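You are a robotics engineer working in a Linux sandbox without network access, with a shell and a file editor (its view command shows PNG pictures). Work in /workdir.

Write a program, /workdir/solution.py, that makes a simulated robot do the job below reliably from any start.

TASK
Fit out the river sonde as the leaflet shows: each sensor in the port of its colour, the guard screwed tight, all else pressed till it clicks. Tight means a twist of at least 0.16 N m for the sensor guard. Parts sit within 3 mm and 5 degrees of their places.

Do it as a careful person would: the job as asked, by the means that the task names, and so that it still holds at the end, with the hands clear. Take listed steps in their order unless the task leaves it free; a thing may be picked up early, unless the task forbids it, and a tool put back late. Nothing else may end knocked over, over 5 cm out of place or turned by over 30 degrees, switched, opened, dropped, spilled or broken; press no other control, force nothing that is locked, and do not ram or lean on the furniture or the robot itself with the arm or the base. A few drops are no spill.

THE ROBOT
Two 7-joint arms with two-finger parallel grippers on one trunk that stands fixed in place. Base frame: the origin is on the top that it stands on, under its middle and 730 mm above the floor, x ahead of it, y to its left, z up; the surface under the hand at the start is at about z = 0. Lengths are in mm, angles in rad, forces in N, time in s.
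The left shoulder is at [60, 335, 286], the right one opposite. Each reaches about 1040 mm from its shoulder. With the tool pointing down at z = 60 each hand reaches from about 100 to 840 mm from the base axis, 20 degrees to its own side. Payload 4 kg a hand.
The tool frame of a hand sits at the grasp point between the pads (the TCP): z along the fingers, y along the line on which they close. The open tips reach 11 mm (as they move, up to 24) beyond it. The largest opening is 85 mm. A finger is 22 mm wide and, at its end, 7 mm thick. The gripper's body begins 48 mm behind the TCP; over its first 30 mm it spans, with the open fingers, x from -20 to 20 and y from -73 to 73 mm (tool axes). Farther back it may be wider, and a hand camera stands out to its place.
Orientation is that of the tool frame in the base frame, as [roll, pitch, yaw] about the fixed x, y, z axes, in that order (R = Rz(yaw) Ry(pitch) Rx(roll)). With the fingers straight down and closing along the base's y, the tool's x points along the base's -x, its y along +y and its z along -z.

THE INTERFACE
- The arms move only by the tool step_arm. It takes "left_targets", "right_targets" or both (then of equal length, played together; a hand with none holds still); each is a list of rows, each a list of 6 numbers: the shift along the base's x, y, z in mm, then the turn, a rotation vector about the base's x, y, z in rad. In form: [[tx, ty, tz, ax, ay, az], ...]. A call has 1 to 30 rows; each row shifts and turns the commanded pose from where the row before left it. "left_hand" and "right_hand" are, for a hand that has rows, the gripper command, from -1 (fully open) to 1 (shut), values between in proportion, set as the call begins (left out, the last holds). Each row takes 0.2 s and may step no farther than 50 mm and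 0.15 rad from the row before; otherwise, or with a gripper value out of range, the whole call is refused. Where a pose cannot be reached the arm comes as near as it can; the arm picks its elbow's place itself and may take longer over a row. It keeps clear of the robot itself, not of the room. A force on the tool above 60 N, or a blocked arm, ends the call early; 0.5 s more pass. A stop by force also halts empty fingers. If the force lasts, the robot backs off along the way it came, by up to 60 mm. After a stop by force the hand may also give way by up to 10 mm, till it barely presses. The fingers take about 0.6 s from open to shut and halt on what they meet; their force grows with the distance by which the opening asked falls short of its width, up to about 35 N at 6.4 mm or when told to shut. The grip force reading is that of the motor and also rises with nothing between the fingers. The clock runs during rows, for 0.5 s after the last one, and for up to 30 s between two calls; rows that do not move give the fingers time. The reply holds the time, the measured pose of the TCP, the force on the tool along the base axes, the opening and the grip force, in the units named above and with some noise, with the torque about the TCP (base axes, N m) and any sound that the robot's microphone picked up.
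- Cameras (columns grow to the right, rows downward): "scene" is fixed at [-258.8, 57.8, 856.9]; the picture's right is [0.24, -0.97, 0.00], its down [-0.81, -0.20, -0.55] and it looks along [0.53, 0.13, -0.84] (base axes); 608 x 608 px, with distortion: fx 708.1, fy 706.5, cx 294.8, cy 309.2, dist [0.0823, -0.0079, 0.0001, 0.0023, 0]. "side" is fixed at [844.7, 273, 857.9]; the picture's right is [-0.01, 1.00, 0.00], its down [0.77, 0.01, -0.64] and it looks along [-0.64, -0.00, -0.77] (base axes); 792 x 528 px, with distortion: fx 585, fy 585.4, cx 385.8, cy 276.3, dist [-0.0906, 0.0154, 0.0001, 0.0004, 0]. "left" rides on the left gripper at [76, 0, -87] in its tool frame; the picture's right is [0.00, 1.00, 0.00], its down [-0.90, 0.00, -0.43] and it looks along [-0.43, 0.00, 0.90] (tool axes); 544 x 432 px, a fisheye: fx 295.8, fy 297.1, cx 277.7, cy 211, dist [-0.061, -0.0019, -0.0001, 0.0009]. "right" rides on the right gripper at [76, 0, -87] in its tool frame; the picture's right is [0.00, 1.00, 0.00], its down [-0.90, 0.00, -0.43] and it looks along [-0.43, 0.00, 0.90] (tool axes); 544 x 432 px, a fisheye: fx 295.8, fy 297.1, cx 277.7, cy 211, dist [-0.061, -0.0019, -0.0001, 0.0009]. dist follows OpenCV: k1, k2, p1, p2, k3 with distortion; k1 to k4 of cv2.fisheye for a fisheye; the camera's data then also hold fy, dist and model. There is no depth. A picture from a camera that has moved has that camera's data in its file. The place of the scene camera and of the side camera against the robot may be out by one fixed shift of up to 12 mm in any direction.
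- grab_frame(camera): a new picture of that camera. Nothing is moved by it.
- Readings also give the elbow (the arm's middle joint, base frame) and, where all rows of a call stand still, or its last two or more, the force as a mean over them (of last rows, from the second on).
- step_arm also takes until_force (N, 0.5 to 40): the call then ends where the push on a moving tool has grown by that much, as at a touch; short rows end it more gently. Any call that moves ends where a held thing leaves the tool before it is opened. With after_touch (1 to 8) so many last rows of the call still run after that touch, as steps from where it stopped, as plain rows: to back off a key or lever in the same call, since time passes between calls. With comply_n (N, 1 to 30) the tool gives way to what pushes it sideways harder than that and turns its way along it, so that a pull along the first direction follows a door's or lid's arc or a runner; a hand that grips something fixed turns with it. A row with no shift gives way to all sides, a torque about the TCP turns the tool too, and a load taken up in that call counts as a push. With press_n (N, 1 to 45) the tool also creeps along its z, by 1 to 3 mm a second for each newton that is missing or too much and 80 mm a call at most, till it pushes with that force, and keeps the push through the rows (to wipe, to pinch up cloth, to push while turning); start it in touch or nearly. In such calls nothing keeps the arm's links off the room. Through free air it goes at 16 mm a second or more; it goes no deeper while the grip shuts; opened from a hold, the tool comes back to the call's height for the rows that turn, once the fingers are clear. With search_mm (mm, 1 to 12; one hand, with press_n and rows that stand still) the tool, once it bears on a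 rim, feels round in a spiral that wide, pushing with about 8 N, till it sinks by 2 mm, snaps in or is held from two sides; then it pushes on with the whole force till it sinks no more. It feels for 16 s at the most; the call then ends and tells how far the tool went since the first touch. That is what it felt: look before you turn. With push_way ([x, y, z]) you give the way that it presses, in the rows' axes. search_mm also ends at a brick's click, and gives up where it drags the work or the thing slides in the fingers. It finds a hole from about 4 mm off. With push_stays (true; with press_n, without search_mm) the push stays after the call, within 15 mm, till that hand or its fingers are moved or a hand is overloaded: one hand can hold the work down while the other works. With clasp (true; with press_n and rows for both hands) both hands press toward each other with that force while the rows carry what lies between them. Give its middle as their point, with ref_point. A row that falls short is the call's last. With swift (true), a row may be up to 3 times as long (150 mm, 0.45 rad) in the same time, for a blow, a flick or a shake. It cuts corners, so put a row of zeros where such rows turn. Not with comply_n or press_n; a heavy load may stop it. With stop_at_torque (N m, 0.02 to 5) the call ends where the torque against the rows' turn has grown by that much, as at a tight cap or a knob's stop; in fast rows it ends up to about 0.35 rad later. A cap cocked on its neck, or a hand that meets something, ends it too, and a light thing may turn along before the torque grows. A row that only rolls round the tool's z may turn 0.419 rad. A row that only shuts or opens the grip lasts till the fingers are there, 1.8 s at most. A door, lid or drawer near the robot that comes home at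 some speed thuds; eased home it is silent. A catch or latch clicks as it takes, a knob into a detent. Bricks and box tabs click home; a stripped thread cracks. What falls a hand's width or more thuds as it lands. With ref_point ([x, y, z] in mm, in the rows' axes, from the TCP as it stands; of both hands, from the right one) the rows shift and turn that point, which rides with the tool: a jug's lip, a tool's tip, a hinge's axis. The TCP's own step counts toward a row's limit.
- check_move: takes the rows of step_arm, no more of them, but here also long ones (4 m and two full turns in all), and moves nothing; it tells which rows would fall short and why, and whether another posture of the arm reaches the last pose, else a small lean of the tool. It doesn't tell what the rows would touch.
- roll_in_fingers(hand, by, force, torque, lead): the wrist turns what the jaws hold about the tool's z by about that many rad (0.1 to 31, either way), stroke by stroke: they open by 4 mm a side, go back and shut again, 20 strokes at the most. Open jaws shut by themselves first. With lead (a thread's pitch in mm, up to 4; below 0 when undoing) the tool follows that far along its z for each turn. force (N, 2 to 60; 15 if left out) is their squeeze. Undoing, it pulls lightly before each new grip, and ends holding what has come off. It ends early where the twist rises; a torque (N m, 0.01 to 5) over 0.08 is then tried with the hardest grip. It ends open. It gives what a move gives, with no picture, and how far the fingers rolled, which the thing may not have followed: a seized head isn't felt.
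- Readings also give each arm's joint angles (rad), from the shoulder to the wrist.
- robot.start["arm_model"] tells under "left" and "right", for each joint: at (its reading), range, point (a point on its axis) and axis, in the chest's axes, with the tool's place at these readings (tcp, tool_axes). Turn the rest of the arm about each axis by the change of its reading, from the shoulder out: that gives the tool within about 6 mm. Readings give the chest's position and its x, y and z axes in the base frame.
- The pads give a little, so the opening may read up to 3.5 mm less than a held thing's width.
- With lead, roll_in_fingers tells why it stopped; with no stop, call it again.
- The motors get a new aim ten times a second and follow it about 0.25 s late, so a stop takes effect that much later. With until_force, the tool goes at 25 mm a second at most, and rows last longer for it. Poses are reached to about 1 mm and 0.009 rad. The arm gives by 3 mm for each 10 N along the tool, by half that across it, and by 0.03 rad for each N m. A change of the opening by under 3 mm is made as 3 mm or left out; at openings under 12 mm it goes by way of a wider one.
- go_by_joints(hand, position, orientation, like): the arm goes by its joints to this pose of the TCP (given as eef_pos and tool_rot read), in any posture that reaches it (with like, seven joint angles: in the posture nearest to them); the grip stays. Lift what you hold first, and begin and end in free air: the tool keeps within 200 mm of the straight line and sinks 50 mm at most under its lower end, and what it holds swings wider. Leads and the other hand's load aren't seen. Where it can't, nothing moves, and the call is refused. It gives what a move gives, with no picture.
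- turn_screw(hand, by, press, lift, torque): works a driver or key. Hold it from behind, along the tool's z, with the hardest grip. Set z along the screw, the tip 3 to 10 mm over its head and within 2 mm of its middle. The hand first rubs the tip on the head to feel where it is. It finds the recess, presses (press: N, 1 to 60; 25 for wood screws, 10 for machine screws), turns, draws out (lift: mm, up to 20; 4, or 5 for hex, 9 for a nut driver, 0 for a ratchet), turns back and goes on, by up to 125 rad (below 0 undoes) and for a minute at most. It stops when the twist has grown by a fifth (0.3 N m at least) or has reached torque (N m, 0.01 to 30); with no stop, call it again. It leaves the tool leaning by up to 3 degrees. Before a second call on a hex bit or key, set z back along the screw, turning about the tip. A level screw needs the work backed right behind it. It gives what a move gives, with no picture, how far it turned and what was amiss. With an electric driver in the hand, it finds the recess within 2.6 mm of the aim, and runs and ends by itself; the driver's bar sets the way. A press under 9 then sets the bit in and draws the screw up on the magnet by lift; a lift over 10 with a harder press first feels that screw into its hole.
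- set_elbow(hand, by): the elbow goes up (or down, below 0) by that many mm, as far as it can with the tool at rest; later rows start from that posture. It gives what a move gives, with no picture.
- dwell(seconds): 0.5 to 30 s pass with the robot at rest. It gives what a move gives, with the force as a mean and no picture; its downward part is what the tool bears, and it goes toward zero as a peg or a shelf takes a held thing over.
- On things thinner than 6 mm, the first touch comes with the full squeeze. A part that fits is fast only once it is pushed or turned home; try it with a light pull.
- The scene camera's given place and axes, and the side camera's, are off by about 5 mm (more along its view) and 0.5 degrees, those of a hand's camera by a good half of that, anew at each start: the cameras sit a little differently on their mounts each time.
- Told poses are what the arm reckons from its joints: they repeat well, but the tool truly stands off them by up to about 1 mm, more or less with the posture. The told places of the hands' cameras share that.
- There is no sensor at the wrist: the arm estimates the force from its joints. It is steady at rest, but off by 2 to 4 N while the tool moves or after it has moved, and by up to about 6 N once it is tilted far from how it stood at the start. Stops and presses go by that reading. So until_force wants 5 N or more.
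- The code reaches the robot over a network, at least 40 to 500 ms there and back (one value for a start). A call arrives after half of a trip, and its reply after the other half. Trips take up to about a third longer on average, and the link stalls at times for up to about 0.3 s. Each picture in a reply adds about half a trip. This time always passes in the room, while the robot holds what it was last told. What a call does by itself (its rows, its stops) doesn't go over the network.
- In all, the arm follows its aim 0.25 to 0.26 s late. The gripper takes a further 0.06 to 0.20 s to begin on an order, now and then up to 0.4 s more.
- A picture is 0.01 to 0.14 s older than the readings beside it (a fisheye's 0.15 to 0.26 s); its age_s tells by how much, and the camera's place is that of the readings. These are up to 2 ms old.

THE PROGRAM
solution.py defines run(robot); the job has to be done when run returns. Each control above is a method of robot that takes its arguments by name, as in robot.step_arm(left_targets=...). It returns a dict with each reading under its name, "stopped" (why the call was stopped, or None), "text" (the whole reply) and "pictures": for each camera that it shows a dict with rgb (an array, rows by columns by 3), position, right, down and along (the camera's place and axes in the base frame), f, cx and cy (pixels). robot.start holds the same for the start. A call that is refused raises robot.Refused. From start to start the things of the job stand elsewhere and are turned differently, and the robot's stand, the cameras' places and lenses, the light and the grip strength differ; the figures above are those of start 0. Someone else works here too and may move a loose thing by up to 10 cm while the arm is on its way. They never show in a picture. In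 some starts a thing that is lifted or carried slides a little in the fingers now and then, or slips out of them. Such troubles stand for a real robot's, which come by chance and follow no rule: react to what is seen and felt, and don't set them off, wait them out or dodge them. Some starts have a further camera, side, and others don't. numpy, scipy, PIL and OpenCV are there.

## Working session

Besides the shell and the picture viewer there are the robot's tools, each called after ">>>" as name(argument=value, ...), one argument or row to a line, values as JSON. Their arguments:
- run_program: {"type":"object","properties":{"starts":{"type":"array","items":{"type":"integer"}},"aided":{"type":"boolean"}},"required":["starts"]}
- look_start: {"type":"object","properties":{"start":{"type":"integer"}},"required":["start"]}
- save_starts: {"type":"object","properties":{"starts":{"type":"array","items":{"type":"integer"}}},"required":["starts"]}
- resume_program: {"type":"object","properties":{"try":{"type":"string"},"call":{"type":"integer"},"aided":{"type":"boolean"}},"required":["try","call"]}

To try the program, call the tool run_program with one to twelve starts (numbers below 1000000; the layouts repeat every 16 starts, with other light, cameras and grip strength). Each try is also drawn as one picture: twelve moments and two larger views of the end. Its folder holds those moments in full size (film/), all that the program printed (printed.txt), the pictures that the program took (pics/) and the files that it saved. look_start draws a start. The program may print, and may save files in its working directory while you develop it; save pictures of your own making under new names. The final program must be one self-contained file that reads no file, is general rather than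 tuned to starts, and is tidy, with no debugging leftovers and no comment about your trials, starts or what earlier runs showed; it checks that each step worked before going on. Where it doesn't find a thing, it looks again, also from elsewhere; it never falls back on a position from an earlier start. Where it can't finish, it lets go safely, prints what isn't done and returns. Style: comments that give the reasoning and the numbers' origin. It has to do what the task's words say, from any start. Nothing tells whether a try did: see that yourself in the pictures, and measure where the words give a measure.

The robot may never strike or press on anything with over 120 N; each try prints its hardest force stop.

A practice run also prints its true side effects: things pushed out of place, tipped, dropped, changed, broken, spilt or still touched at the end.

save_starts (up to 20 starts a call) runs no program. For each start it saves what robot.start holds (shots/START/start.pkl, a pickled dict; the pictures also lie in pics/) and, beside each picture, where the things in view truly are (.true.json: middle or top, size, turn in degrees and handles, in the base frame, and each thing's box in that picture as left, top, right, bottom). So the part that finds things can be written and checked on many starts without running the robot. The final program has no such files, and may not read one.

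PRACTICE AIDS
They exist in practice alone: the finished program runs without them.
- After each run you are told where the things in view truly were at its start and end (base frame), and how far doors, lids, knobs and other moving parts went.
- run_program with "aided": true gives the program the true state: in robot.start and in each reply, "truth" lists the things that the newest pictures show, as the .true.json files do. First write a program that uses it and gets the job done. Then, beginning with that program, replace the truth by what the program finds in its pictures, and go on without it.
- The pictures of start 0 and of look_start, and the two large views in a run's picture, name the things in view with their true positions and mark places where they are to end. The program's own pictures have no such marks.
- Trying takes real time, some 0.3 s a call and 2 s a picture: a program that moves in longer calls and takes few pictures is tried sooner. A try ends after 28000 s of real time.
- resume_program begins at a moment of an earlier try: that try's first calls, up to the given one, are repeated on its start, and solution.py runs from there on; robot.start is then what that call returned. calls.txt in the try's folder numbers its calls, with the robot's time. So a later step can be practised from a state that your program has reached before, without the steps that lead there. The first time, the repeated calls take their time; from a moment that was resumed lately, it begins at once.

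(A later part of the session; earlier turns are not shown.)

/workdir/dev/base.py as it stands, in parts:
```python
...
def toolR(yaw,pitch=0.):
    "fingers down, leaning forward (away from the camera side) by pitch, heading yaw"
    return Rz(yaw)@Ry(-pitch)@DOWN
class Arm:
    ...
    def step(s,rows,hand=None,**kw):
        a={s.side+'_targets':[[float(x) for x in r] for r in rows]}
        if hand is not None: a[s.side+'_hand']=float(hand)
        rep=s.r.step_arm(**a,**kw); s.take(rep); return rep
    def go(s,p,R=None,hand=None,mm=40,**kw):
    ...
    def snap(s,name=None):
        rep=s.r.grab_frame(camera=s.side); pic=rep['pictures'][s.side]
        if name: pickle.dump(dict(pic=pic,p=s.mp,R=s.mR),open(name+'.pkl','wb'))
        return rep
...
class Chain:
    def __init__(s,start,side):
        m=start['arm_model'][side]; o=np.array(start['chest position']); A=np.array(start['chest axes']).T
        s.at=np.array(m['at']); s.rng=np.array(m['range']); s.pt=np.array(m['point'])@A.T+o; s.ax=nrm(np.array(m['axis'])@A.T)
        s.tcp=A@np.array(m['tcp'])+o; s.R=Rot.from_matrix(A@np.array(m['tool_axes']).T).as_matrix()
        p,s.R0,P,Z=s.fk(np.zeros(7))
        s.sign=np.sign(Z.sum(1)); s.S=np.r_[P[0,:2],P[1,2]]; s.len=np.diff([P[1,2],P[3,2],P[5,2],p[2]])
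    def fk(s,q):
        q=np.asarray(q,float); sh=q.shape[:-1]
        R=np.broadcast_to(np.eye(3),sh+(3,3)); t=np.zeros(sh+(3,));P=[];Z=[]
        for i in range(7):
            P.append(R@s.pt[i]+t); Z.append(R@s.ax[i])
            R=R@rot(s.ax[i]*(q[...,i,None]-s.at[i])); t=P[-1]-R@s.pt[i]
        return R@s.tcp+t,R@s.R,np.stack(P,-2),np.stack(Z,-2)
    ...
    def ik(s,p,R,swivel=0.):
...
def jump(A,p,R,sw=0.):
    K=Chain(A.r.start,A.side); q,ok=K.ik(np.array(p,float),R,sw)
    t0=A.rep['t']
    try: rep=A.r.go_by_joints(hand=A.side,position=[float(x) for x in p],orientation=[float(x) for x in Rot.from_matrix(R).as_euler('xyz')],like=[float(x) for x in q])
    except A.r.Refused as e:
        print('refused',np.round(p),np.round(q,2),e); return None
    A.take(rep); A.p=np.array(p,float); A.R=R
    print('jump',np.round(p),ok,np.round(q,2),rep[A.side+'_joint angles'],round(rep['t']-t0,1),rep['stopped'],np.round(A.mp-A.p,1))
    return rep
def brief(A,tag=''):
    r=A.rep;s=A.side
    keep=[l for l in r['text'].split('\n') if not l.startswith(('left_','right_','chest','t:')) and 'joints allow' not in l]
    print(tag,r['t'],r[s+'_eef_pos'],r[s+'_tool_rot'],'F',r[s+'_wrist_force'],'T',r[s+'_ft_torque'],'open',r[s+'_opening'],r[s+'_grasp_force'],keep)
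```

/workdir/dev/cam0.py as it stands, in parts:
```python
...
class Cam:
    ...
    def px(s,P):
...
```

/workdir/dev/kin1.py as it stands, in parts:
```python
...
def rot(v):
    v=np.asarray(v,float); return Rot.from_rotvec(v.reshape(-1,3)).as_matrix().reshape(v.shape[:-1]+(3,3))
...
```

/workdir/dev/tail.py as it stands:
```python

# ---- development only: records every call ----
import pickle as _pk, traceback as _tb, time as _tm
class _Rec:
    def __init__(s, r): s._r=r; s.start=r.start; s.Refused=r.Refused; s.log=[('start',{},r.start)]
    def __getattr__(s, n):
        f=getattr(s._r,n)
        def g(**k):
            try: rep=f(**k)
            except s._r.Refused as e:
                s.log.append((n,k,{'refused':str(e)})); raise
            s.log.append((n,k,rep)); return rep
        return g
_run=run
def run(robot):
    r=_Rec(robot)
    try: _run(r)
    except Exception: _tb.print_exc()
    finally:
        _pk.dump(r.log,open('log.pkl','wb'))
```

View /workdir/dev/o.png

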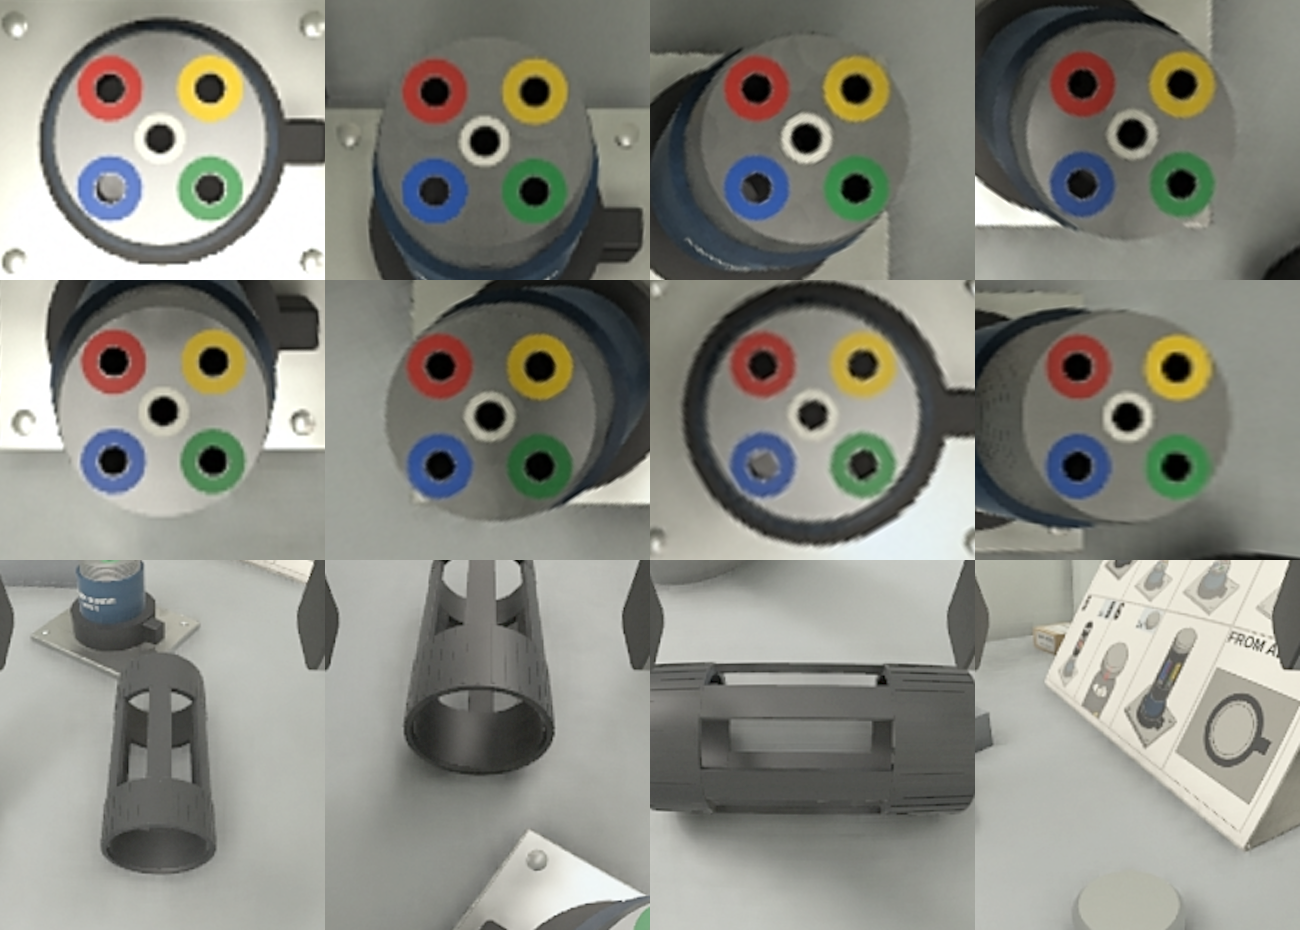

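```bash
cd /workdir; cat > dev/fit0.py <<'E'
from scipy.optimize import least_squares
from scipy.ndimage import gaussian_filter1d
def sample(rgb,uv):
    uv=uv.astype(np.float32); return cv2.remap(rgb.astype(np.float32),uv[...,0],uv[...,1],cv2.INTER_LINEAR,borderMode=cv2.BORDER_REPLICATE)
def trace(cam,P,N,reach,feat):
    a=cam.px(P); n=cam.px(P+.2*N)-a; n/=np.linalg.norm(n,axis=1,keepdims=True)+1e-9
    t=np.arange(-reach,reach+.01,.25)
    f=feat(sample(cam.rgb,a[:,None]+t[None,:,None]*n[:,None]))
    g=-gaussian_filter1d(f,3,axis=1,order=1,mode='nearest')*4
    k=np.clip(g.argmax(1),1,len(t)-2);i=np.arange(len(a))
    l,m,r=g[i,k-1],g[i,k],g[i,k+1]
    off=t[k]+.25*np.clip(.5*(l-r)/np.minimum(l-2*m+r,-1e-9),-1,1)
    return a+off[:,None]*n,n,m
HUE={'yellow':(.45,.35,-.8),'red':(.8,-.45,-.35),'blue':(-.6,-.15,.75),'green':(-.7,.7,0)}
def ringcentre(cam,c,name):
    a=np.linspace(0,2*np.pi,48,endpoint=False);N=np.c_[np.cos(a),np.sin(a),0*a];c=np.array(c,float);r=7
    for reach in(4,2,2):
        e,n,w=trace(cam,c+r*N,N,reach,lambda x:x@np.array(HUE[name]))
        s=least_squares(lambda x:((cam.px(np.r_[x[:2],c[2]]+x[2]*N)-e)*n).sum(1),np.r_[c[:2],r],loss='soft_l1',f_scale=.3)
        c[:2]=s.x[:2];r=s.x[2]
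    return c,r,np.std(s.fun)
E
python3 - <<'E'
import sys;sys.path.insert(0,'/workdir/dev')
from cam0 import *
from kin1 import *
exec(open('dev/fit0.py').read())
import pickle
np.set_printoptions(precision=2,suppress=True,linewidth=200)
log=pickle.load(open('runs/004_start1/log.pkl','rb'))
obs=[];last=None
D={'yellow':(11,-11),'red':(11,11),'blue':(-11,11),'green':(-11,-11)}
for n,k,r in log:
    if 'right_eef_pos' in r: last=r
    if n=='grab_frame' and len(obs)<8:
        c=Cam(r['pictures']['right']);R=Rot.from_euler('xyz',last['right_tool_rot']).as_matrix()
        o=[ringcentre(c,[268.7+d[0],28.8+d[1],85],k) for k,d in D.items()]
        print(np.mean([x[0] for x in o],0),np.array([x[1] for x in o]),np.array([x[2] for x in o]), R.T@(c.p-last['right_eef_pos']),(R.T@c.R).ravel())
        obs.append((c,c.px(np.array([x[0] for x in o]))))
print(log[-1][2].keys(), [r['text'] for n,k,r in log if n=='grab_frame'][0])
import copy
def res(x,obs):
    out=[]
    for c,uv in obs:
        c=copy.copy(c);c.p=c.p+c.R@x[:3];c.R=c.R@rot(x[3:6]/200)
        P=x[6:9]+np.array([[*d,0] for d in D.values()])@rot([0,0,x[9]]).T*x[10]
        out.append((c.px(P)-uv).ravel())
    return np.r_[np.concatenate(out),x[:3]/2*.3,x[3:6]/1*.3]
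for sub in(obs,obs[1:6],[obs[1],obs[3],obs[4]],[obs[0],obs[1],obs[4]],[obs[1],obs[4]]):
    s=least_squares(res,np.r_[np.zeros(6),268.7,28.8,85,0,1],args=(sub,));print(s.x,np.std(s.fun));
s=least_squares(res,np.r_[np.zeros(6),268.7,28.8,85,0,1],args=(obs,));print(s.fun[:-6].reshape(-1,8))
E
```

```text
[269.    29.33  85.  ] [7.16 7.13 7.08 7.08] [0.11 0.08 0.1  0.11] [ 77.    -0.9  -86.54] [ 0.   -0.9  -0.43  1.    0.    0.   -0.   -0.43  0.9 ]
[268.41  29.4   85.  ] [7.11 7.11 7.14 7.11] [0.07 0.06 0.14 0.1 ] [ 76.73  -0.83 -86.55] [ 0.   -0.9  -0.43  1.   -0.    0.   -0.   -0.43  0.9 ]
[269.03  30.1   85.  ] [7.1  7.11 7.1  7.08] [0.06 0.07 0.07 0.08] [ 75.94  -0.72 -86.65] [ 0.   -0.9  -0.43  1.   -0.    0.   -0.   -0.43  0.9 ]
[269.92  29.95  85.  ] [7.09 7.12 7.1  7.07] [0.07 0.08 0.09 0.1 ] [ 75.57  -0.16 -86.75] [ 0.   -0.9  -0.43  1.    0.   -0.    0.   -0.43  0.9 ]
[270.51  28.58  85.  ] [7.07 7.07 7.04 7.02] [0.14 0.07 0.08 0.08] [ 76.1   1.4 -86.1] [-0.   -0.9  -0.43  1.    0.   -0.    0.   -0.43  0.9 ]
[269.48  28.29  85.  ] [7.12 7.13 7.08 7.07] [0.07 0.06 0.09 0.09] [ 76.65   0.74 -86.5 ] [ 0.   -0.9  -0.43  1.    0.   -0.    0.   -0.43  0.9 ]
[269.82  28.68  85.  ] [7.11 7.09 7.02 7.03] [0.09 0.06 0.09 0.09] [ 76.81   0.95 -86.22] [-0.   -0.9  -0.43  1.    0.   -0.    0.   -0.43  0.9 ]
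[269.34  30.89  85.  ] [7.06 7.05 7.05 7.03] [0.09 0.07 0.07 0.09] [ 75.42  -0.54 -86.61] [-0.   -0.9  -0.43  1.   -0.    0.   -0.   -0.43  0.9 ]
dict_keys(['stopped', 'text', 't', 'left_eef_pos', 'left_tool_rot', 'left_wrist_force', 'left_ft_torque', 'left_opening', 'left_grasp_force', 'left_joint angles', 'left_elbow', 'right_eef_pos', 'right_tool_rot', 'right_wrist_force', 'right_ft_torque', 'right_opening', 'right_grasp_force', 'right_joint angles', 'right_elbow', 'chest position', 'chest axes', 'truth', 'pictures']) taken
[ -1.36  -0.26  -0.76  -0.81   1.53  -0.07 269.32  29.13  83.68  -0.     1.02] 0.23353041903323646
[ -0.53  -2.32  -0.78   0.31   0.32   0.12 269.38  29.17  76.99  -0.     1.06] 0.24492775532396538
[ -0.45  -1.94  -0.94   0.22   0.22   0.05 269.41  29.1   77.87  -0.     1.05] 0.24888074494552484
[ -0.58   0.28  -0.31  -0.23   0.26   0.03 269.47  28.99  83.82  -0.     1.01] 0.06534586452951412
[ -0.43  -0.     0.    -0.09   0.03   0.05 269.48  29.01  82.94  -0.     1.01] 0.045808095223295875
[[ 0.03 -0.16 -0.15 -0.14 -0.13 -0.1  -0.02 -0.06]
 [-0.05 -0.14 -0.12 -0.15  0.04 -0.19 -0.04 -0.13]
 [ 0.03  0.07  0.05  0.1   0.01  0.    0.02  0.04]
 [ 0.28  0.13  0.31  0.11  0.3   0.1   0.33  0.09]
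 [-0.54  0.39 -0.58  0.45 -0.53  0.43 -0.47  0.49]
 [ 0.03 -0.32 -0.01 -0.35 -0.01 -0.38 -0.04 -0.33]
 [ 0.02  0.02  0.03  0.11  0.04  0.21  0.07  0.05]
 [ 0.33 -0.12  0.3  -0.06  0.29 -0.03  0.27 -0.06]]
```

```bash
cd /workdir; cat >> dev/base.py <<'E'
rad=np.radians
def hd(a): return np.array([np.cos(a),np.sin(a),0.])
def grip(w): return 1-2*w/85.
def turn(A,p,y0,y1,hand=None):
    n=int(max(1,np.ceil(abs(y1-y0)/.14),np.ceil(np.linalg.norm(p-A.p)/40)))
    rows=[list(np.r_[(p-A.p)/n,0,0,(y1-y0)/n])]*n
    while rows: A.step(rows[:30],hand);rows=rows[30:]
    A.p=np.array(p,float);A.R=toolR(y1)
STILL=[[0]*6]
def sync(A): A.p=A.mp.copy()
E
cat dev/base.py > solution.py; cat >> solution.py <<'E'
def run(robot):
    A=Arm(robot,'right'); L=Arm(robot,'left')
    jump(L,[330,335,490],toolR(rad(90)))
    jump(A,[300,-40,300],toolR(0)); y=0
    C=np.array([269.4,29.1,83.5]); H=np.array([310,187,0.]); ax=hd(rad(-68))
    for name,k,pa,off,how in (('yel',1,-45,0,'plain'),('red',-1,45,2.,'search'),('blue',0,135,1.,'press'),('green',-2,-135,0,'search')):
        S=H+ax*40*k; py=rad(-68)
        iy=rad(pa+180); iy=iy-2*np.pi if iy>rad(30) else iy
        # TCP sits 4 mm toward the camera from the sensor
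        turn(A,S-4*hd(py)+[0,0,200],y,py,grip(32)); y=py
        A.go(S-4*hd(py)+[0,0,125]); A.step(STILL*2); brief(A,name+' hover'); A.snap()
        A.go(S-4*hd(py)+[0,0,88],mm=15); brief(A,'down')
        A.step(STILL*4,1); brief(A,'shut'); A.snap()
        A.go(A.p+[0,0,40],mm=10); brief(A,'lift')
        A.go(A.p+[0,0,130]); A.snap()
        P=C+15.8*hd(rad(pa))
        T=P-4*hd(iy)+off*hd(iy+1)
        turn(A,T+[0,0,81+90],y,iy); y=iy
        A.go(T+[0,0,81+6]); A.step(STILL*2); brief(A,'over'); A.snap()
        if how=='plain':
            for i in range(3):
                A.step([[0,0,-1.5,0,0,0]]*14,until_force=(6,12,20)[i]); brief(A,'touch'); 
                if i==0: A.snap()
        else:
            A.step([[0,0,-1.5,0,0,0]]*8,until_force=5); brief(A,'touch'); A.snap()
            if how=='search': A.step(STILL*3,press_n=20,search_mm=4); brief(A,'search')
            else: A.step(STILL*10,press_n=20); brief(A,'press')
        A.snap()
        A.step(STILL*3,grip(24)); brief(A,'open'); sync(A)
        A.go(A.p+[0,0,60],mm=15); A.snap()
        A.go(A.p+[0,0,40]); print([(t['name'],t['centre'],t['yaw'],t['tilt']) for t in A.rep['truth'] if 'sensor' in t['name']][:4])
E
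cat dev/tail.py >> solution.py
```

```text
(no output)
```

>>> run_program(
  starts=[1],
  aided=true,
)

```text
start 1: the program ran to its end; ended at 139 s after 92 calls; force stops 0; side effects: none; picture: runs/005_start1/film.png
truly, at the start (base frame, mm): pH sensor middle [310.0, 187.0, 47.0], turned -68.0 degrees; conductivity sensor middle [280.0, 261.0, 47.0], turned -68.0 degrees; optical sensor middle [325.0, 150.0, 47.0], turned -68.0 degrees; turbidity sensor middle [295.0, 224.0, 47.0], turned -68.0 degrees; sensor wiper middle [347.0, 117.0, 58.0], turned -68.0 degrees; sensor guard middle [157.0, -95.0, 29.0], turned 34.0 degrees; steel sinker middle [374.0, -169.0, 13.0], turned 127.0 degrees; sonde leaflet middle [572.0, 60.0, 133.0], turned -91.0 degrees; sensor holder middle [310.0, 187.0, 19.0], turned -68.0 degrees
truly, at the end (base frame, mm): pH sensor middle [259.0, 41.0, 113.0], turned -25.0 degrees; conductivity sensor middle [259.0, 19.0, 113.0], turned 45.0 degrees; optical sensor middle [281.0, 19.0, 113.0], turned 135.0 degrees; turbidity sensor middle [281.0, 41.0, 113.0], turned -117.0 degrees; sensor wiper middle [347.0, 116.0, 58.0], turned -68.0 degrees; sensor guard middle [157.0, -95.0, 29.0], turned 34.0 degrees; steel sinker middle [374.0, -169.0, 13.0], turned 127.0 degrees; sensor holder middle [310.0, 187.0, 19.0], turned -68.0 degrees; sonde leaflet middle [572.0, 60.0, 133.0], turned -91.0 degrees
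nsor', [281.0, 41.0, 113.0], -117.0, 0)]
green hover 107.7 [279.6, 264.6, 125.4] [3.141, 0.007, 1.958] F [-0.1, -1.2, 1.1] T [0.25, 0.05, -0.26] open 31.6 0.1 []
down 109.5 [279.0, 264.7, 87.6] [3.141, 0.007, 1.96] F [0.0, -0.6, 2.8] T [0.14, 0.0, -0.02] open 31.6 0.0 []
shut 111.2 [278.9, 264.6, 87.8] [-3.14, 0.007, 1.96] F [0.0, -0.8, 1.9] T [0.13, 0.04, -0.05] open 11.9 40.0 []
lift 113.1 [279.4, 264.3, 127.5] [-3.14, 0.007, 1.96] F [-0.1, -0.5, 1.9] T [0.03, -0.04, -0.12] open 11.9 39.8 []
go [279. 265. 258.] stopped None err 28.613725038772266 t: 114.6
left_eef_pos: [330.0, 335.2, 489.5]
left_tool_rot: [3.138, -0.002, -1.571]
left_wrist_force: [0.4, -0.4, 0.1]
left_ft_torque: [0.05, -0.14, -0.04]
left_opening: 85.3
left_grasp_force: 0.2
left_joint angles: [-0.04, -0.07, -0.012, 1.337, -0.003, 1.876, 1.599]
left_elbow: [31.0, 334.1, 706.0]
right_eef_pos: [279.4, 264.7, 229.4]
right_tool_rot: [-3.14, 0.009, 1.96]
right_wrist_force: [-0.1, -0.5, 0.5]
right_ft_torque: [-0.01, -0.01, -0.05]
right_opening: 11.9
right_grasp_force: 40.4
right_joint angles: [1.241, 0.871, 0.072, 0.757, -0.049, 1.522, 0.766]
right_elbow: [168.9, -27.0, 557.0]
right hand out of reach, approached as far as the arm can: row 4 (row 4: the arm would meet the other arm; short by 28.0 mm and 0.0 rad)
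right joints allow a turn about the tool's z of: [4.189, -0.873]
chest position: [0.0, 0.0, 285.7]
chest axes: [[1.0, 0.0, 0.0], [0.0, 1.0, 0.0], [0.0, 0.0, 1.0]]
over 125.3 [254.4, 13.5, 170.4] [-3.139, 0.005, -2.353] F [-0.8, -1.6, 1.1] T [0.26, -0.11, -0.17] open 11.9 38.9 []
touch 127.8 [254.3, 13.6, 163.6] [-3.139, 0.004, -2.353] F [-0.6, -1.5, 1.2] T [0.21, -0.07, -0.24] open 11.9 40.1 ["stopped in row 8 (right hand): the force on the tool changed by as much as was asked; the commanded pose now lies on the row's line, as far along as the tool got"]
search 134.2 [255.8, 16.5, 153.5] [3.133, 0.016, -2.353] F [-0.8, 0.3, 2.5] T [-0.07, 0.0, -0.08] open 11.9 39.6 ['the right tool went since the first touch: [1.4, 2.6, -10.1]', 'heard: snap', 'stopped in row 3 (right hand): it sank and bears again, or is held from two sides; the commanded pose is now the measured one']
open 136.2 [256.1, 16.5, 153.4] [3.127, 0.017, -2.353] F [0.6, -0.2, 1.0] T [0.01, 0.11, -0.04] open 23.5 0.0 []
[('pH sensor', [259.0, 41.0, 113.0], -25.0, 0), ('conductivity sensor', [259.0, 19.0, 113.0], 45.0, 0), ('optical sensor', [281.0, 19.0, 113.0], 135.0, 0), ('turbidity sensor', [281.0, 41.0, 113.0], -117.0, 0)]
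```

```bash
cd /workdir; cat runs/005_start1/printed.txt | cut -c1-420
```

```text
jump [330 335 490] True [-0.02 -0.07  0.    1.34  0.    1.87  1.59] [-0.04, -0.068, -0.012, 1.337, -0.003, 1.876, 1.597] 5.4 None [ 0.   0.3 -0.5]
jump [300 -40 300] True [ 0.88  0.18  0.    1.68 -0.    1.28  2.27] [0.834, 0.183, -0.051, 1.677, 0.01, 1.285, 2.257] 8.3 None [0.  0.1 0.5]
yel hover 13.1 [323.2, 153.1, 125.6] [3.141, 0.002, 1.953] F [0.0, -0.8, 1.1] T [0.06, -0.07, -0.25] open 32.0 0.0 []
down 14.8 [323.3, 153.6, 87.9] [3.141, 0.002, 1.953] F [0.2, -0.8, 3.3] T [0.15, -0.05, 0.03] open 32.0 0.0 []
shut 16.7 [323.3, 153.3, 88.0] [3.141, 0.002, 1.953] F [0.4, -0.1, 3.0] T [0.09, -0.04, 0.07] open 11.9 40.0 []
lift 18.6 [323.6, 153.1, 128.7] [-3.141, 0.001, 1.951] F [-1.0, 0.0, 0.0] T [0.08, -0.14, -0.3] open 11.9 40.2 []
over 27.9 [283.3, 15.8, 170.1] [-3.14, -0.002, -0.788] F [0.2, 0.5, 0.3] T [0.02, 0.06, -0.11] open 11.9 39.9 []
touch 31.4 [282.8, 15.9, 155.4] [-3.14, 0.0, -0.788] F [-0.2, -1.6, 2.1] T [0.44, 0.03, -0.19] open 11.9 40.1 ["stopped in row 12 (right hand): the force on the tool changed by as much as was asked; the commanded pose now lies on the row's line, as far along as the tool got"]
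touch 33.4 [282.9, 16.0, 155.4] [-3.14, 0.0, -0.788] F [-0.7, -0.5, 2.7] T [0.2, 0.07, -0.09] open 11.9 39.8 ["stopped in row 5 (right hand): the force on the tool changed by as much as was asked; the commanded pose now lies on the row's line, as far along as the tool got"]
touch 35.8 [282.6, 16.2, 154.1] [-3.14, 0.0, -0.788] F [-1.4, 0.4, 2.5] T [0.07, -0.09, -0.21] open 11.9 40.3 ['heard: snap', "stopped in row 8 (right hand): the force on the tool changed by as much as was asked; the commanded pose now lies on the row's line, as far along as the tool got"]
open 37.6 [283.2, 15.5, 153.8] [-3.141, 0.0, -0.788] F [-1.2, 0.0, 1.1] T [-0.04, -0.26, -0.13] open 23.5 0.0 []
[('pH sensor', [310.0, 187.0, 47.0], -68.0, 0), ('conductivity sensor', [280.0, 261.0, 47.0], -68.0, 0), ('optical sensor', [281.0, 19.0, 113.0], 135.0, 0), ('turbidity sensor', [295.0, 224.0, 47.0], -68.0, 0)]
red hover 47.5 [293.7, 227.3, 125.0] [3.141, 0.002, 1.955] F [0.3, -1.0, 1.0] T [0.23, 0.11, -0.19] open 31.6 0.1 []
down 49.2 [293.6, 227.2, 87.7] [-3.14, 0.002, 1.955] F [0.2, -0.3, 0.5] T [0.11, 0.01, -0.15] open 31.6 0.0 []
shut 51.1 [293.6, 227.3, 88.2] [-3.14, 0.002, 1.955] F [0.1, -0.3, 0.9] T [0.09, 0.03, -0.15] open 11.9 39.2 []
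lift 53.0 [293.2, 227.5, 128.2] [3.141, 0.002, 1.955] F [-0.8, -0.4, 1.1] T [0.14, -0.1, -0.18] open 11.9 39.3 []
go [294. 228. 258.] stopped None err 18.31510263715325 t: 54.5
left_eef_pos: [330.0, 335.2, 489.5]
left_tool_rot: [3.138, -0.002, -1.571]
left_wrist_force: [0.4, -0.4, 0.2]
left_ft_torque: [0.07, -0.12, -0.04]
left_opening: 85.3
left_grasp_force: 0.0
left_joint angles: [-0.04, -0.068, -0.012, 1.337, -0.003, 1.876, 1.597]
left_elbow: [31.0, 334.1, 706.0]
right_eef_pos: [292.8, 227.6, 239.7]
right_tool_rot: [-3.14, 0.002, 1.955]
right_wrist_force: [-0.6, -1.6, 1.2]
right_ft_torque: [0.17, -0.12, 0.0]
right_opening: 11.9
right_grasp_force: 39.8
right_joint angles: [1.215, 0.768, 0.103, 0.927, -0.072, 1.45, 0.822]
right_elbow: [166.8, -56.8, 587.9]
right hand out of reach, approached as far as the arm can: row 4 (row 4: the arm would meet the other arm; short by 19.0 mm and 0.0 rad)
right joints allow a turn about the tool's z of: [4.189, -0.175]
chest position: [0.0, 0.0, 285.7]
chest axes: [[1.0, 0.0, 0.0], [0.0, 1.0, 0.0], [0.0, 0.0, 1.0]]
over 60.0 [284.6, 41.2, 169.8] [-3.14, 0.002, 0.787] F [-0.1, -0.6, 1.9] T [0.19, -0.04, -0.11] open 11.9 40.1 []
touch 62.6 [284.7, 41.2, 163.6] [-3.142, 0.002, 0.787] F [-0.6, -0.8, 2.7] T [0.06, -0.2, -0.02] open 11.9 39.8 ["stopped in row 7 (right hand): the force on the tool changed by as much as was asked; the commanded pose now lies on the row's line, as far along as the tool got"]
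search 70.7 [282.9, 43.1, 153.5] [3.14, 0.005, 0.789] F [-1.1, -1.6, 2.0] T [0.06, -0.12, -0.14] open 11.9 39.8 ['the right tool went since the first touch: [-2.1, 1.9, -10.1]', 'heard: snap', 'stopped in row 3 (right hand): it sank and bears again, or is held from two sides; the commanded pose is now the measured one']
open 72.6 [282.9, 43.1, 153.4] [3.14, 0.005, 0.789] F [0.1, -0.9, 1.4] T [0.08, 0.02, -0.16] open 23.5 0.1 []
[('pH sensor', [310.0, 187.0, 47.0], -68.0, 0), ('conductivity sensor', [280.0, 261.0, 47.0], -68.0, 0), ('optical sensor', [281.0, 19.0, 113.0], 135.0, 0), ('turbidity sensor', [281.0, 41.0, 113.0], -117.0, 0)]
blue hover 80.4 [308.2, 190.5, 125.3] [-3.14, 0.005, 1.953] F [-0.9, -0.7, 1.2] T [0.0, 0.0, -0.11] open 32.3 0.0 []
down 82.2 [308.5, 191.4, 88.5] [-3.14, 0.005, 1.953] F [-0.2, -1.7, 1.3] T [0.32, -0.06, -0.15] open 32.3 0.1 []
shut 84.1 [308.4, 191.4, 88.7] [-3.14, 0.003, 1.953] F [-0.4, -1.7, 1.7] T [0.33, -0.05, -0.14] open 11.9 39.8 []
lift 86.0 [308.4, 190.8, 128.8] [-3.14, 0.003, 1.953] F [0.1, -0.8, 0.3] T [0.22, -0.08, -0.29] open 11.9 40.0 []
over 92.1 [256.0, 43.3, 171.1] [-3.14, 0.005, 2.354] F [-1.5, -1.5, 2.1] T [0.32, -0.17, 0.0] open 11.9 39.6 []
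touch 94.8 [256.0, 44.2, 158.8] [-3.138, 0.004, 2.354] F [-2.2, -1.1, 2.3] T [0.07, 0.11, -0.16] open 11.9 39.7 []
press 97.9 [255.7, 44.0, 154.5] [-3.14, 0.004, 2.354] F [-4.7, -4.5, 20.6] T [-0.18, 0.27, -0.13] open 11.9 39.8 ['heard: snap']
open 100.6 [255.6, 43.9, 154.5] [-3.14, 0.005, 2.354] F [-0.6, -0.3, 1.2] T [0.04, -0.04, -0.07] open 23.5 0.1 []
go [256.  44. 214.] stopped None err 9.008884503644166 t: 102.2
left_eef_pos: [330.0, 335.2, 489.5]
left_tool_rot: [3.138, -0.002, -1.571]
left_wrist_force: [0.4, -0.4, 0.1]
left_ft_torque: [0.05, -0.14, -0.03]
left_opening: 85.3
left_grasp_force: 0.1
left_joint angles: [-0.04, -0.068, -0.012, 1.337, -0.003, 1.876, 1.599]
left_elbow: [31.0, 334.1, 706.0]
right_eef_pos: [256.0, 43.9, 205.5]
right_tool_rot: [3.142, 0.003, 2.354]
right_wrist_force: [-0.6, -0.9, -0.2]
right_ft_torque: [0.08, 0.06, 0.01]
right_opening: 23.5
right_grasp_force: 0.1
right_joint angles: [1.079, 0.374, -0.012, 1.74, 0.01, 1.028, 1.26]
right_elbow: [136.8, -196.8, 678.0]
right joints allow a turn about the tool's z of: [5.061, -2.967]
chest position: [0.0, 0.0, 285.7]
chest axes: [[1.0, 0.0, 0.0], [0.0, 1.0, 0.0], [0.0, 0.0, 1.0]]
[('pH sensor', [259.0, 41.0, 113.0], -25.0, 0), ('conductivity sensor', [280.0, 261.0, 47.0], -68.0, 0), ('optical sensor', [281.0, 19.0, 113.0], 135.0, 0), ('turbidity sensor', [281.0, 41.0, 113.0], -117.0, 0)]
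green hover 107.7 [279.6, 264.6, 125.4] [3.141, 0.007, 1.958] F [-0.1, -1.2, 1.1] T [0.25, 0.05, -0.26] open 31.6 0.1 []
down 109.5 [279.0, 264.7, 87.6] [3.141, 0.007, 1.96] F [0.0, -0.6, 2.8] T [0.14, 0.0, -0.02] open 31.6 0.0 []
shut 111.2 [278.9, 264.6, 87.8] [-3.14, 0.007, 1.96] F [0.0, -0.8, 1.9] T [0.13, 0.04, -0.05] open 11.9 40.0 []
lift 113.1 [279.4, 264.3, 127.5] [-3.14, 0.007, 1.96] F [-0.1, -0.5, 1.9] T [0.03, -0.04, -0.12] open 11.9 39.8 []
go [279. 265. 258.] stopped None err 28.613725038772266 t: 114.6
left_eef_pos: [330.0, 335.2, 489.5]
left_tool_rot: [3.138, -0.002, -1.571]
left_wrist_force: [0.4, -0.4, 0.1]
left_ft_torque: [0.05, -0.14, -0.04]
left_opening: 85.3
left_grasp_force: 0.2
left_joint angles: [-0.04, -0.07, -0.012, 1.337, -0.003, 1.876, 1.599]
left_elbow: [31.0, 334.1, 706.0]
right_eef_pos: [279.4, 264.7, 229.4]
right_tool_rot: [-3.14, 0.009, 1.96]
right_wrist_force: [-0.1, -0.5, 0.5]
right_ft_torque: [-0.01, -0.01, -0.05]
right_opening: 11.9
right_grasp_force: 40.4
right_joint angles: [1.241, 0.871, 0.072, 0.757, -0.049, 1.522, 0.766]
right_elbow: [168.9, -27.0, 557.0]
right hand out of reach, approached as far as the arm can: row 4 (row 4: the arm would meet the other arm; short by 28.0 mm and 0.0 rad)
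right joints allow a turn about the tool's z of: [4.189, -0.873]
chest position: [0.0, 0.0, 285.7]
chest axes: [[1.0, 0.0, 0.0], [0.0, 1.0, 0.0], [0.0, 0.0, 1.0]]
over 125.3 [254.4, 13.5, 170.4] [-3.139, 0.005, -2.353] F [-0.8, -1.6, 1.1] T [0.26, -0.11, -0.17] open 11.9 38.9 []
touch 127.8 [254.3, 13.6, 163.6] [-3.139, 0.004, -2.353] F [-0.6, -1.5, 1.2] T [0.21, -0.07, -0.24] open 11.9 40.1 ["stopped in row 8 (right hand): the force on the tool changed by as much as was asked; the commanded pose now lies on the row's line, as far along as the tool got"]
search 134.2 [255.8, 16.5, 153.5] [3.133, 0.016, -2.353] F [-0.8, 0.3, 2.5] T [-0.07, 0.0, -0.08] open 11.9 39.6 ['the right tool went since the first touch: [1.4, 2.6, -10.1]', 'heard: snap', 'stopped in row 3 (right hand): it sank and bears again, or is held from two sides; the commanded pose is now the measured one']
open 136.2 [256.1, 16.5, 153.4] [3.127, 0.017, -2.353] F [0.6, -0.2, 1.0] T [0.01, 0.11, -0.04] open 23.5 0.0 []
[('pH sensor', [259.0, 41.0, 113.0], -25.0, 0), ('conductivity sensor', [259.0, 19.0, 113.0], 45.0, 0), ('optical sensor', [281.0, 19.0, 113.0], 135.0, 0), ('turbidity sensor', [281.0, 41.0, 113.0], -117.0, 0)]
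```

```bash
cd /workdir; python3 - <<'E'
import sys;sys.path.insert(0,'/workdir/dev')
from cam0 import *
import pickle
from PIL import Image
log=pickle.load(open('runs/005_start1/log.pkl','rb'))
pics=[r['pictures']['right'] for n,k,r in log if n=='grab_frame']
print(len(pics))
cr=lambda p:cv2.resize(p['rgb'][::-1,::-1][70:270,200:335],None,fx=2,fy=2,interpolation=cv2.INTER_CUBIC)
Image.fromarray(np.vstack([np.hstack([cr(p) for p in pics[i:i+6]]) for i in(0,21)])).save('dev/o.png')
E
tail -3 runs/005_start1/calls.txt
```

```text
28
90 137.7 s step_arm
91 138.2 s grab_frame
92 139.2 s step_arm
```

View /workdir/dev/o.png

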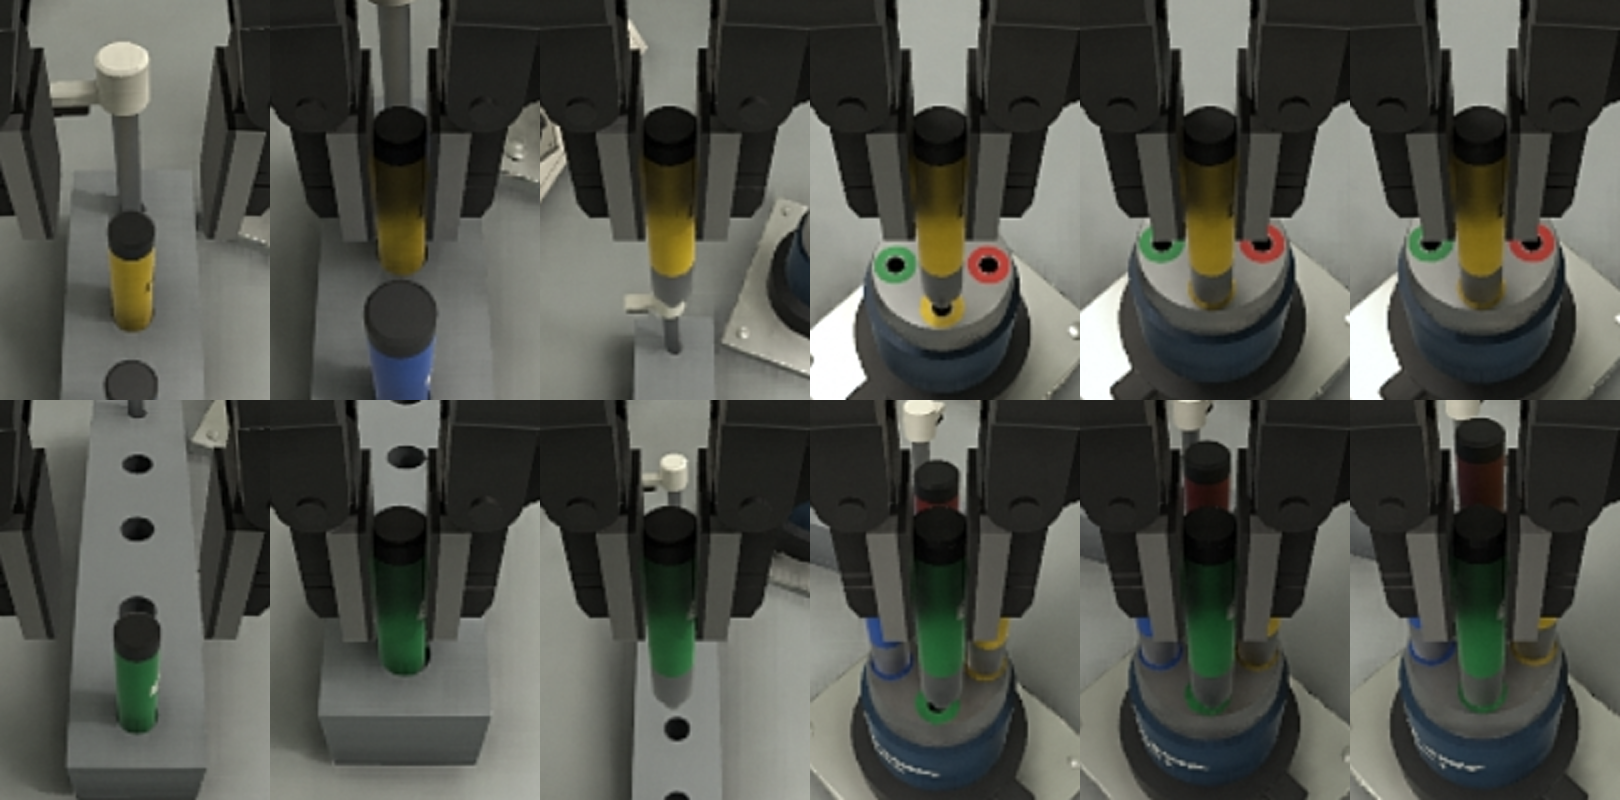

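```bash
cd /workdir; python3 - <<'E'
import pickle
st=pickle.load(open('shots/1/start.pkl','rb'))
open('dev/am1.py','w').write('AM1='+repr({k:st[k] for k in('arm_model','chest position','chest axes')})+'\n')
import sys;sys.path.insert(0,'dev')
from base import *
np.set_printoptions(precision=2,suppress=True,linewidth=200)
K=Chain(st,'right')
for z in (35,150): print(K.ik(np.array([157,-95,z*1.]),toolR(rad(214))))
for h in (90,100,110,120,130):
  for z in(150,260): print(h,K.ik(np.array([269.4,29.1,z*1.]),toolR(rad(h),rad(90))))
E
sed -i "s/K=Chain(A.r.start,A.side)/K=Chain(A.r.start if 'arm_model' in A.r.start else AM1,A.side)/" dev/base.py
cat >> dev/base.py <<'E'
def jpath(A,p,R,hand=None):
    K=Chain(A.r.start if 'arm_model' in A.r.start else AM1,A.side); q1,ok=K.ik(np.array(p,float),R); q0=np.array(A.rep[A.side+'_joint angles'])
    n=int(np.abs(q1-q0).max()/.08)+3
    P,RR,_,_=K.fk(q0+(q1-q0)*np.linspace(0,1,n)[:,None]); rows=[]
    for a,b in zip(P[1:],RR[1:]):
        rows+=A.rows(a,b); A.p=a;A.R=b
    while rows: A.step(rows[:30],hand);rows=rows[30:]
    print('jpath',np.round(q1,2),A.rep[A.side+'_joint angles'],np.round(A.mp-p,1))
def resync(A): A.step(STILL*2); A.p=A.mp.copy(); A.R=A.mR.copy()
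def tr(A,key): print('   truth',[(t['name'],t['centre'],t['yaw'],t['tilt']) for t in A.r.grab_frame(camera='scene')['truth'] if key in t['name']])
E
cat dev/base.py dev/am1.py > solution.py; cat >> solution.py <<'E'
def run(robot):
    A=Arm(robot,'right'); print('arm_model' in robot.start)
    C=np.array([269.4,29.1,83.]); H=np.array([310,187,0.]); ax=hd(rad(-68))
    S=H+80*ax; y=rad(22-180)
    jpath(A,S+[0,0,220],toolR(y),grip(36))
    A.go(S+[0,0,150]); A.snap(); A.go(S+[0,0,115],mm=15); A.step(STILL*4,1); brief(A,'shut'); A.snap()
    A.go(A.p+[0,0,40],mm=10); A.go(A.p+[0,0,120]); A.snap()
    jpath(A,C+[0,0,108+90],toolR(rad(-180))); A.go(C+[0,0,108+6],mm=15); A.snap()
    A.step([[0,0,-1.5,0,0,0]]*12,until_force=5); brief(A,'touch'); A.snap()
    A.step(STILL*3,press_n=20,search_mm=4); brief(A,'search'); A.snap()
    A.step(STILL*3,grip(30)); brief(A,'open'); sync(A); A.go(A.p+[0,0,70],mm=15); A.snap(); tr(A,'wiper'); resync(A)
    G=np.array([157,-95,29.])
    jpath(A,G+[0,0,220],toolR(rad(214)),-1); A.go(G+[0,0,90]); A.snap(); A.go(G+[0,0,2],mm=15); brief(A,'down');A.snap()
    A.step(STILL*4,1); brief(A,'shut'); A.snap(); A.go(A.p+[0,0,40],mm=10); A.go(A.p+[0,0,200]); A.step(STILL*3); brief(A,'up'); A.snap(); tr(A,'guard')
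    R=toolR(rad(115),rad(90))
    jpath(A,C-2*R[:,2]+[0,0,190],R); A.step(STILL*3); brief(A,'over'); A.snap(); tr(A,'guard')
E
cat dev/tail.py >> solution.py
```

```text
(array([ 1.17,  0.5 , -0.  ,  2.47,  0.  ,  0.17, -0.58]), np.True_)
(array([ 1.18,  0.13,  0.  ,  2.32, -0.  ,  0.69, -0.58]), np.True_)
90 (array([ 0.23,  1.29,  0.  ,  2.5 , -1.75,  1.71,  0.64]), np.True_)
90 (array([ 0.23,  0.88,  0.  ,  2.62, -1.79,  1.65,  0.34]), np.True_)
100 (array([ 0.2 ,  1.2 ,  0.  ,  2.35, -1.59,  1.58,  0.4 ]), np.True_)
100 (array([ 0.2 ,  0.82,  0.  ,  2.45, -1.6 ,  1.57,  0.13]), np.True_)
110 (array([ 0.21,  1.15,  0.  ,  2.19, -1.43,  1.54,  0.2 ]), np.True_)
110 (array([ 0.21,  0.82,  0.  ,  2.28, -1.43,  1.58, -0.05]), np.True_)
120 (array([ 0.24,  1.13,  0.  ,  2.03, -1.29,  1.57,  0.02]), np.True_)
120 (array([ 0.24,  0.84,  0.  ,  2.1 , -1.29,  1.63, -0.19]), np.True_)
130 (array([ 0.29,  1.14,  0.  ,  1.86, -1.16,  1.63, -0.13]), np.True_)
130 (array([ 0.29,  0.87,  0.  ,  1.93, -1.18,  1.7 , -0.31]), np.True_)
```

>>> resume_program(
  try="005_start1",
  call=92,
  aided=true,
)

```text
start 1: the program ran to its end; ended at 209 s after 37 calls; force stops 0; side effects: sd guard is still touched; picture: runs/006_start1/film.png
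truly, at the start (base frame, mm): pH sensor middle [310.0, 187.0, 47.0], turned -68.0 degrees; conductivity sensor middle [280.0, 261.0, 47.0], turned -68.0 degrees; optical sensor middle [325.0, 150.0, 47.0], turned -68.0 degrees; turbidity sensor middle [295.0, 224.0, 47.0], turned -68.0 degrees; sensor wiper middle [347.0, 117.0, 58.0], turned -68.0 degrees; sensor guard middle [157.0, -95.0, 29.0], turned 34.0 degrees; steel sinker middle [374.0, -169.0, 13.0], turned 127.0 degrees; sonde leaflet middle [572.0, 60.0, 133.0], turned -91.0 degrees; sensor holder middle [310.0, 187.0, 19.0], turned -68.0 degrees
truly, at the end (base frame, mm): pH sensor middle [259.0, 41.0, 113.0], turned -25.0 degrees; conductivity sensor middle [259.0, 19.0, 113.0], turned 45.0 degrees; optical sensor middle [281.0, 19.0, 113.0], turned 135.0 degrees; turbidity sensor middle [281.0, 41.0, 113.0], turned -117.0 degrees; sensor wiper middle [277.0, 32.0, 125.0], turned -74.0 degrees; sensor guard middle [270.0, 27.0, 270.0], turned -65.0 degrees; steel sinker middle [374.0, -169.0, 13.0], turned 127.0 degrees; sensor holder middle [310.0, 187.0, 19.0], turned -68.0 degrees; sonde leaflet middle [572.0, 60.0, 133.0], turned -91.0 degrees
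t 150.8 [340.4, 112.6, 114.9] [-3.14, -0.003, 0.386] F [-1.2, -1.0, 2.8] T [0.17, -0.15, 0.03] open 13.9 40.2 []
jpath [ 1.04  0.28  0.    1.61 -0.    1.25 -1.04] [1.421, 0.297, 0.508, 1.623, -0.148, 1.26, -0.88] [ 0.7  0.4 -0.1]
touch 162.8 [270.4, 29.6, 182.2] [3.141, -0.002, -0.004] F [0.0, -1.1, 2.3] T [0.09, 0.08, 0.05] open 13.9 39.9 ["stopped in row 12 (right hand): the force on the tool changed by as much as was asked; the commanded pose now lies on the row's line, as far along as the tool got"]
search 180.6 [271.0, 29.6, 180.0] [-3.136, -0.002, 0.012] F [-1.1, -1.0, 8.7] T [0.19, 0.07, -0.11] open 13.6 40.0 ['the right tool went since the first touch: [0.4, -0.2, -2.1]']
open 183.1 [270.9, 29.5, 180.2] [-3.136, -0.004, 0.012] F [-0.1, 0.1, 0.5] T [0.12, 0.07, -0.16] open 29.9 0.0 []
go [271.  30. 250.] stopped None err 4.06201920231798 t: 184.9
left_eef_pos: [330.0, 335.2, 489.5]
left_tool_rot: [3.138, -0.002, -1.571]
left_wrist_force: [0.4, -0.5, 0.2]
left_ft_torque: [0.08, -0.1, -0.06]
left_opening: 85.3
left_grasp_force: 0.1
left_joint angles: [-0.04, -0.068, -0.012, 1.337, -0.003, 1.876, 1.599]
left_elbow: [31.1, 333.9, 706.1]
right_eef_pos: [271.0, 28.8, 246.2]
right_tool_rot: [-3.136, -0.004, 0.003]
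right_wrist_force: [-0.9, -0.9, 0.8]
right_ft_torque: [0.06, -0.07, -0.15]
right_opening: 29.9
right_grasp_force: 0.1
right_joint angles: [1.365, 0.319, 0.438, 1.702, -0.147, 1.147, -0.883]
right_elbow: [92.8, -198.9, 684.1]
right joints allow a turn about the tool's z of: [2.793, -5.236]
chest position: [0.0, 0.0, 285.7]
chest axes: [[1.0, 0.0, 0.0], [0.0, 1.0, 0.0], [0.0, 0.0, 1.0]]
   truth [('sensor wiper', [277.0, 32.0, 125.0], -74.0, 0)]
jpath [ 1.18 -0.06  0.    2.11  0.    1.08 -0.58] [1.452, -0.061, 0.255, 2.121, 0.024, 1.086, -0.616] [-0.2 -0.5 -0.5]
down 192.7 [156.7, -94.9, 31.1] [3.132, 0.002, 0.59] F [-1.1, -1.2, 2.6] T [0.13, -0.09, -0.1] open 85.3 0.0 []
shut 195.1 [156.5, -95.2, 31.0] [3.134, 0.003, 0.59] F [-1.5, -1.1, 3.0] T [0.15, -0.16, -0.12] open 55.1 39.6 []
up 199.9 [156.8, -95.0, 271.1] [3.132, 0.002, 0.59] F [-0.4, -0.4, -0.1] T [0.18, -0.04, -0.25] open 55.1 39.1 []
   truth [('sensor guard', [157.0, -94.0, 269.0], -54.0, 90)]
jpath [ 0.22  0.79  0.    2.19 -1.36  1.61 -0.16] [0.405, 0.798, 0.251, 2.196, -1.388, 1.78, -0.127] [-0.5  0.8  0.2]
over 208.1 [270.2, 27.5, 273.2] [-2.977, 1.571, -0.967] F [-1.5, -2.9, -0.2] T [-0.15, -0.32, -0.19] open 55.1 39.0 []
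   truth [('sensor guard', [270.0, 27.0, 270.0], -65.0, 1)]
```

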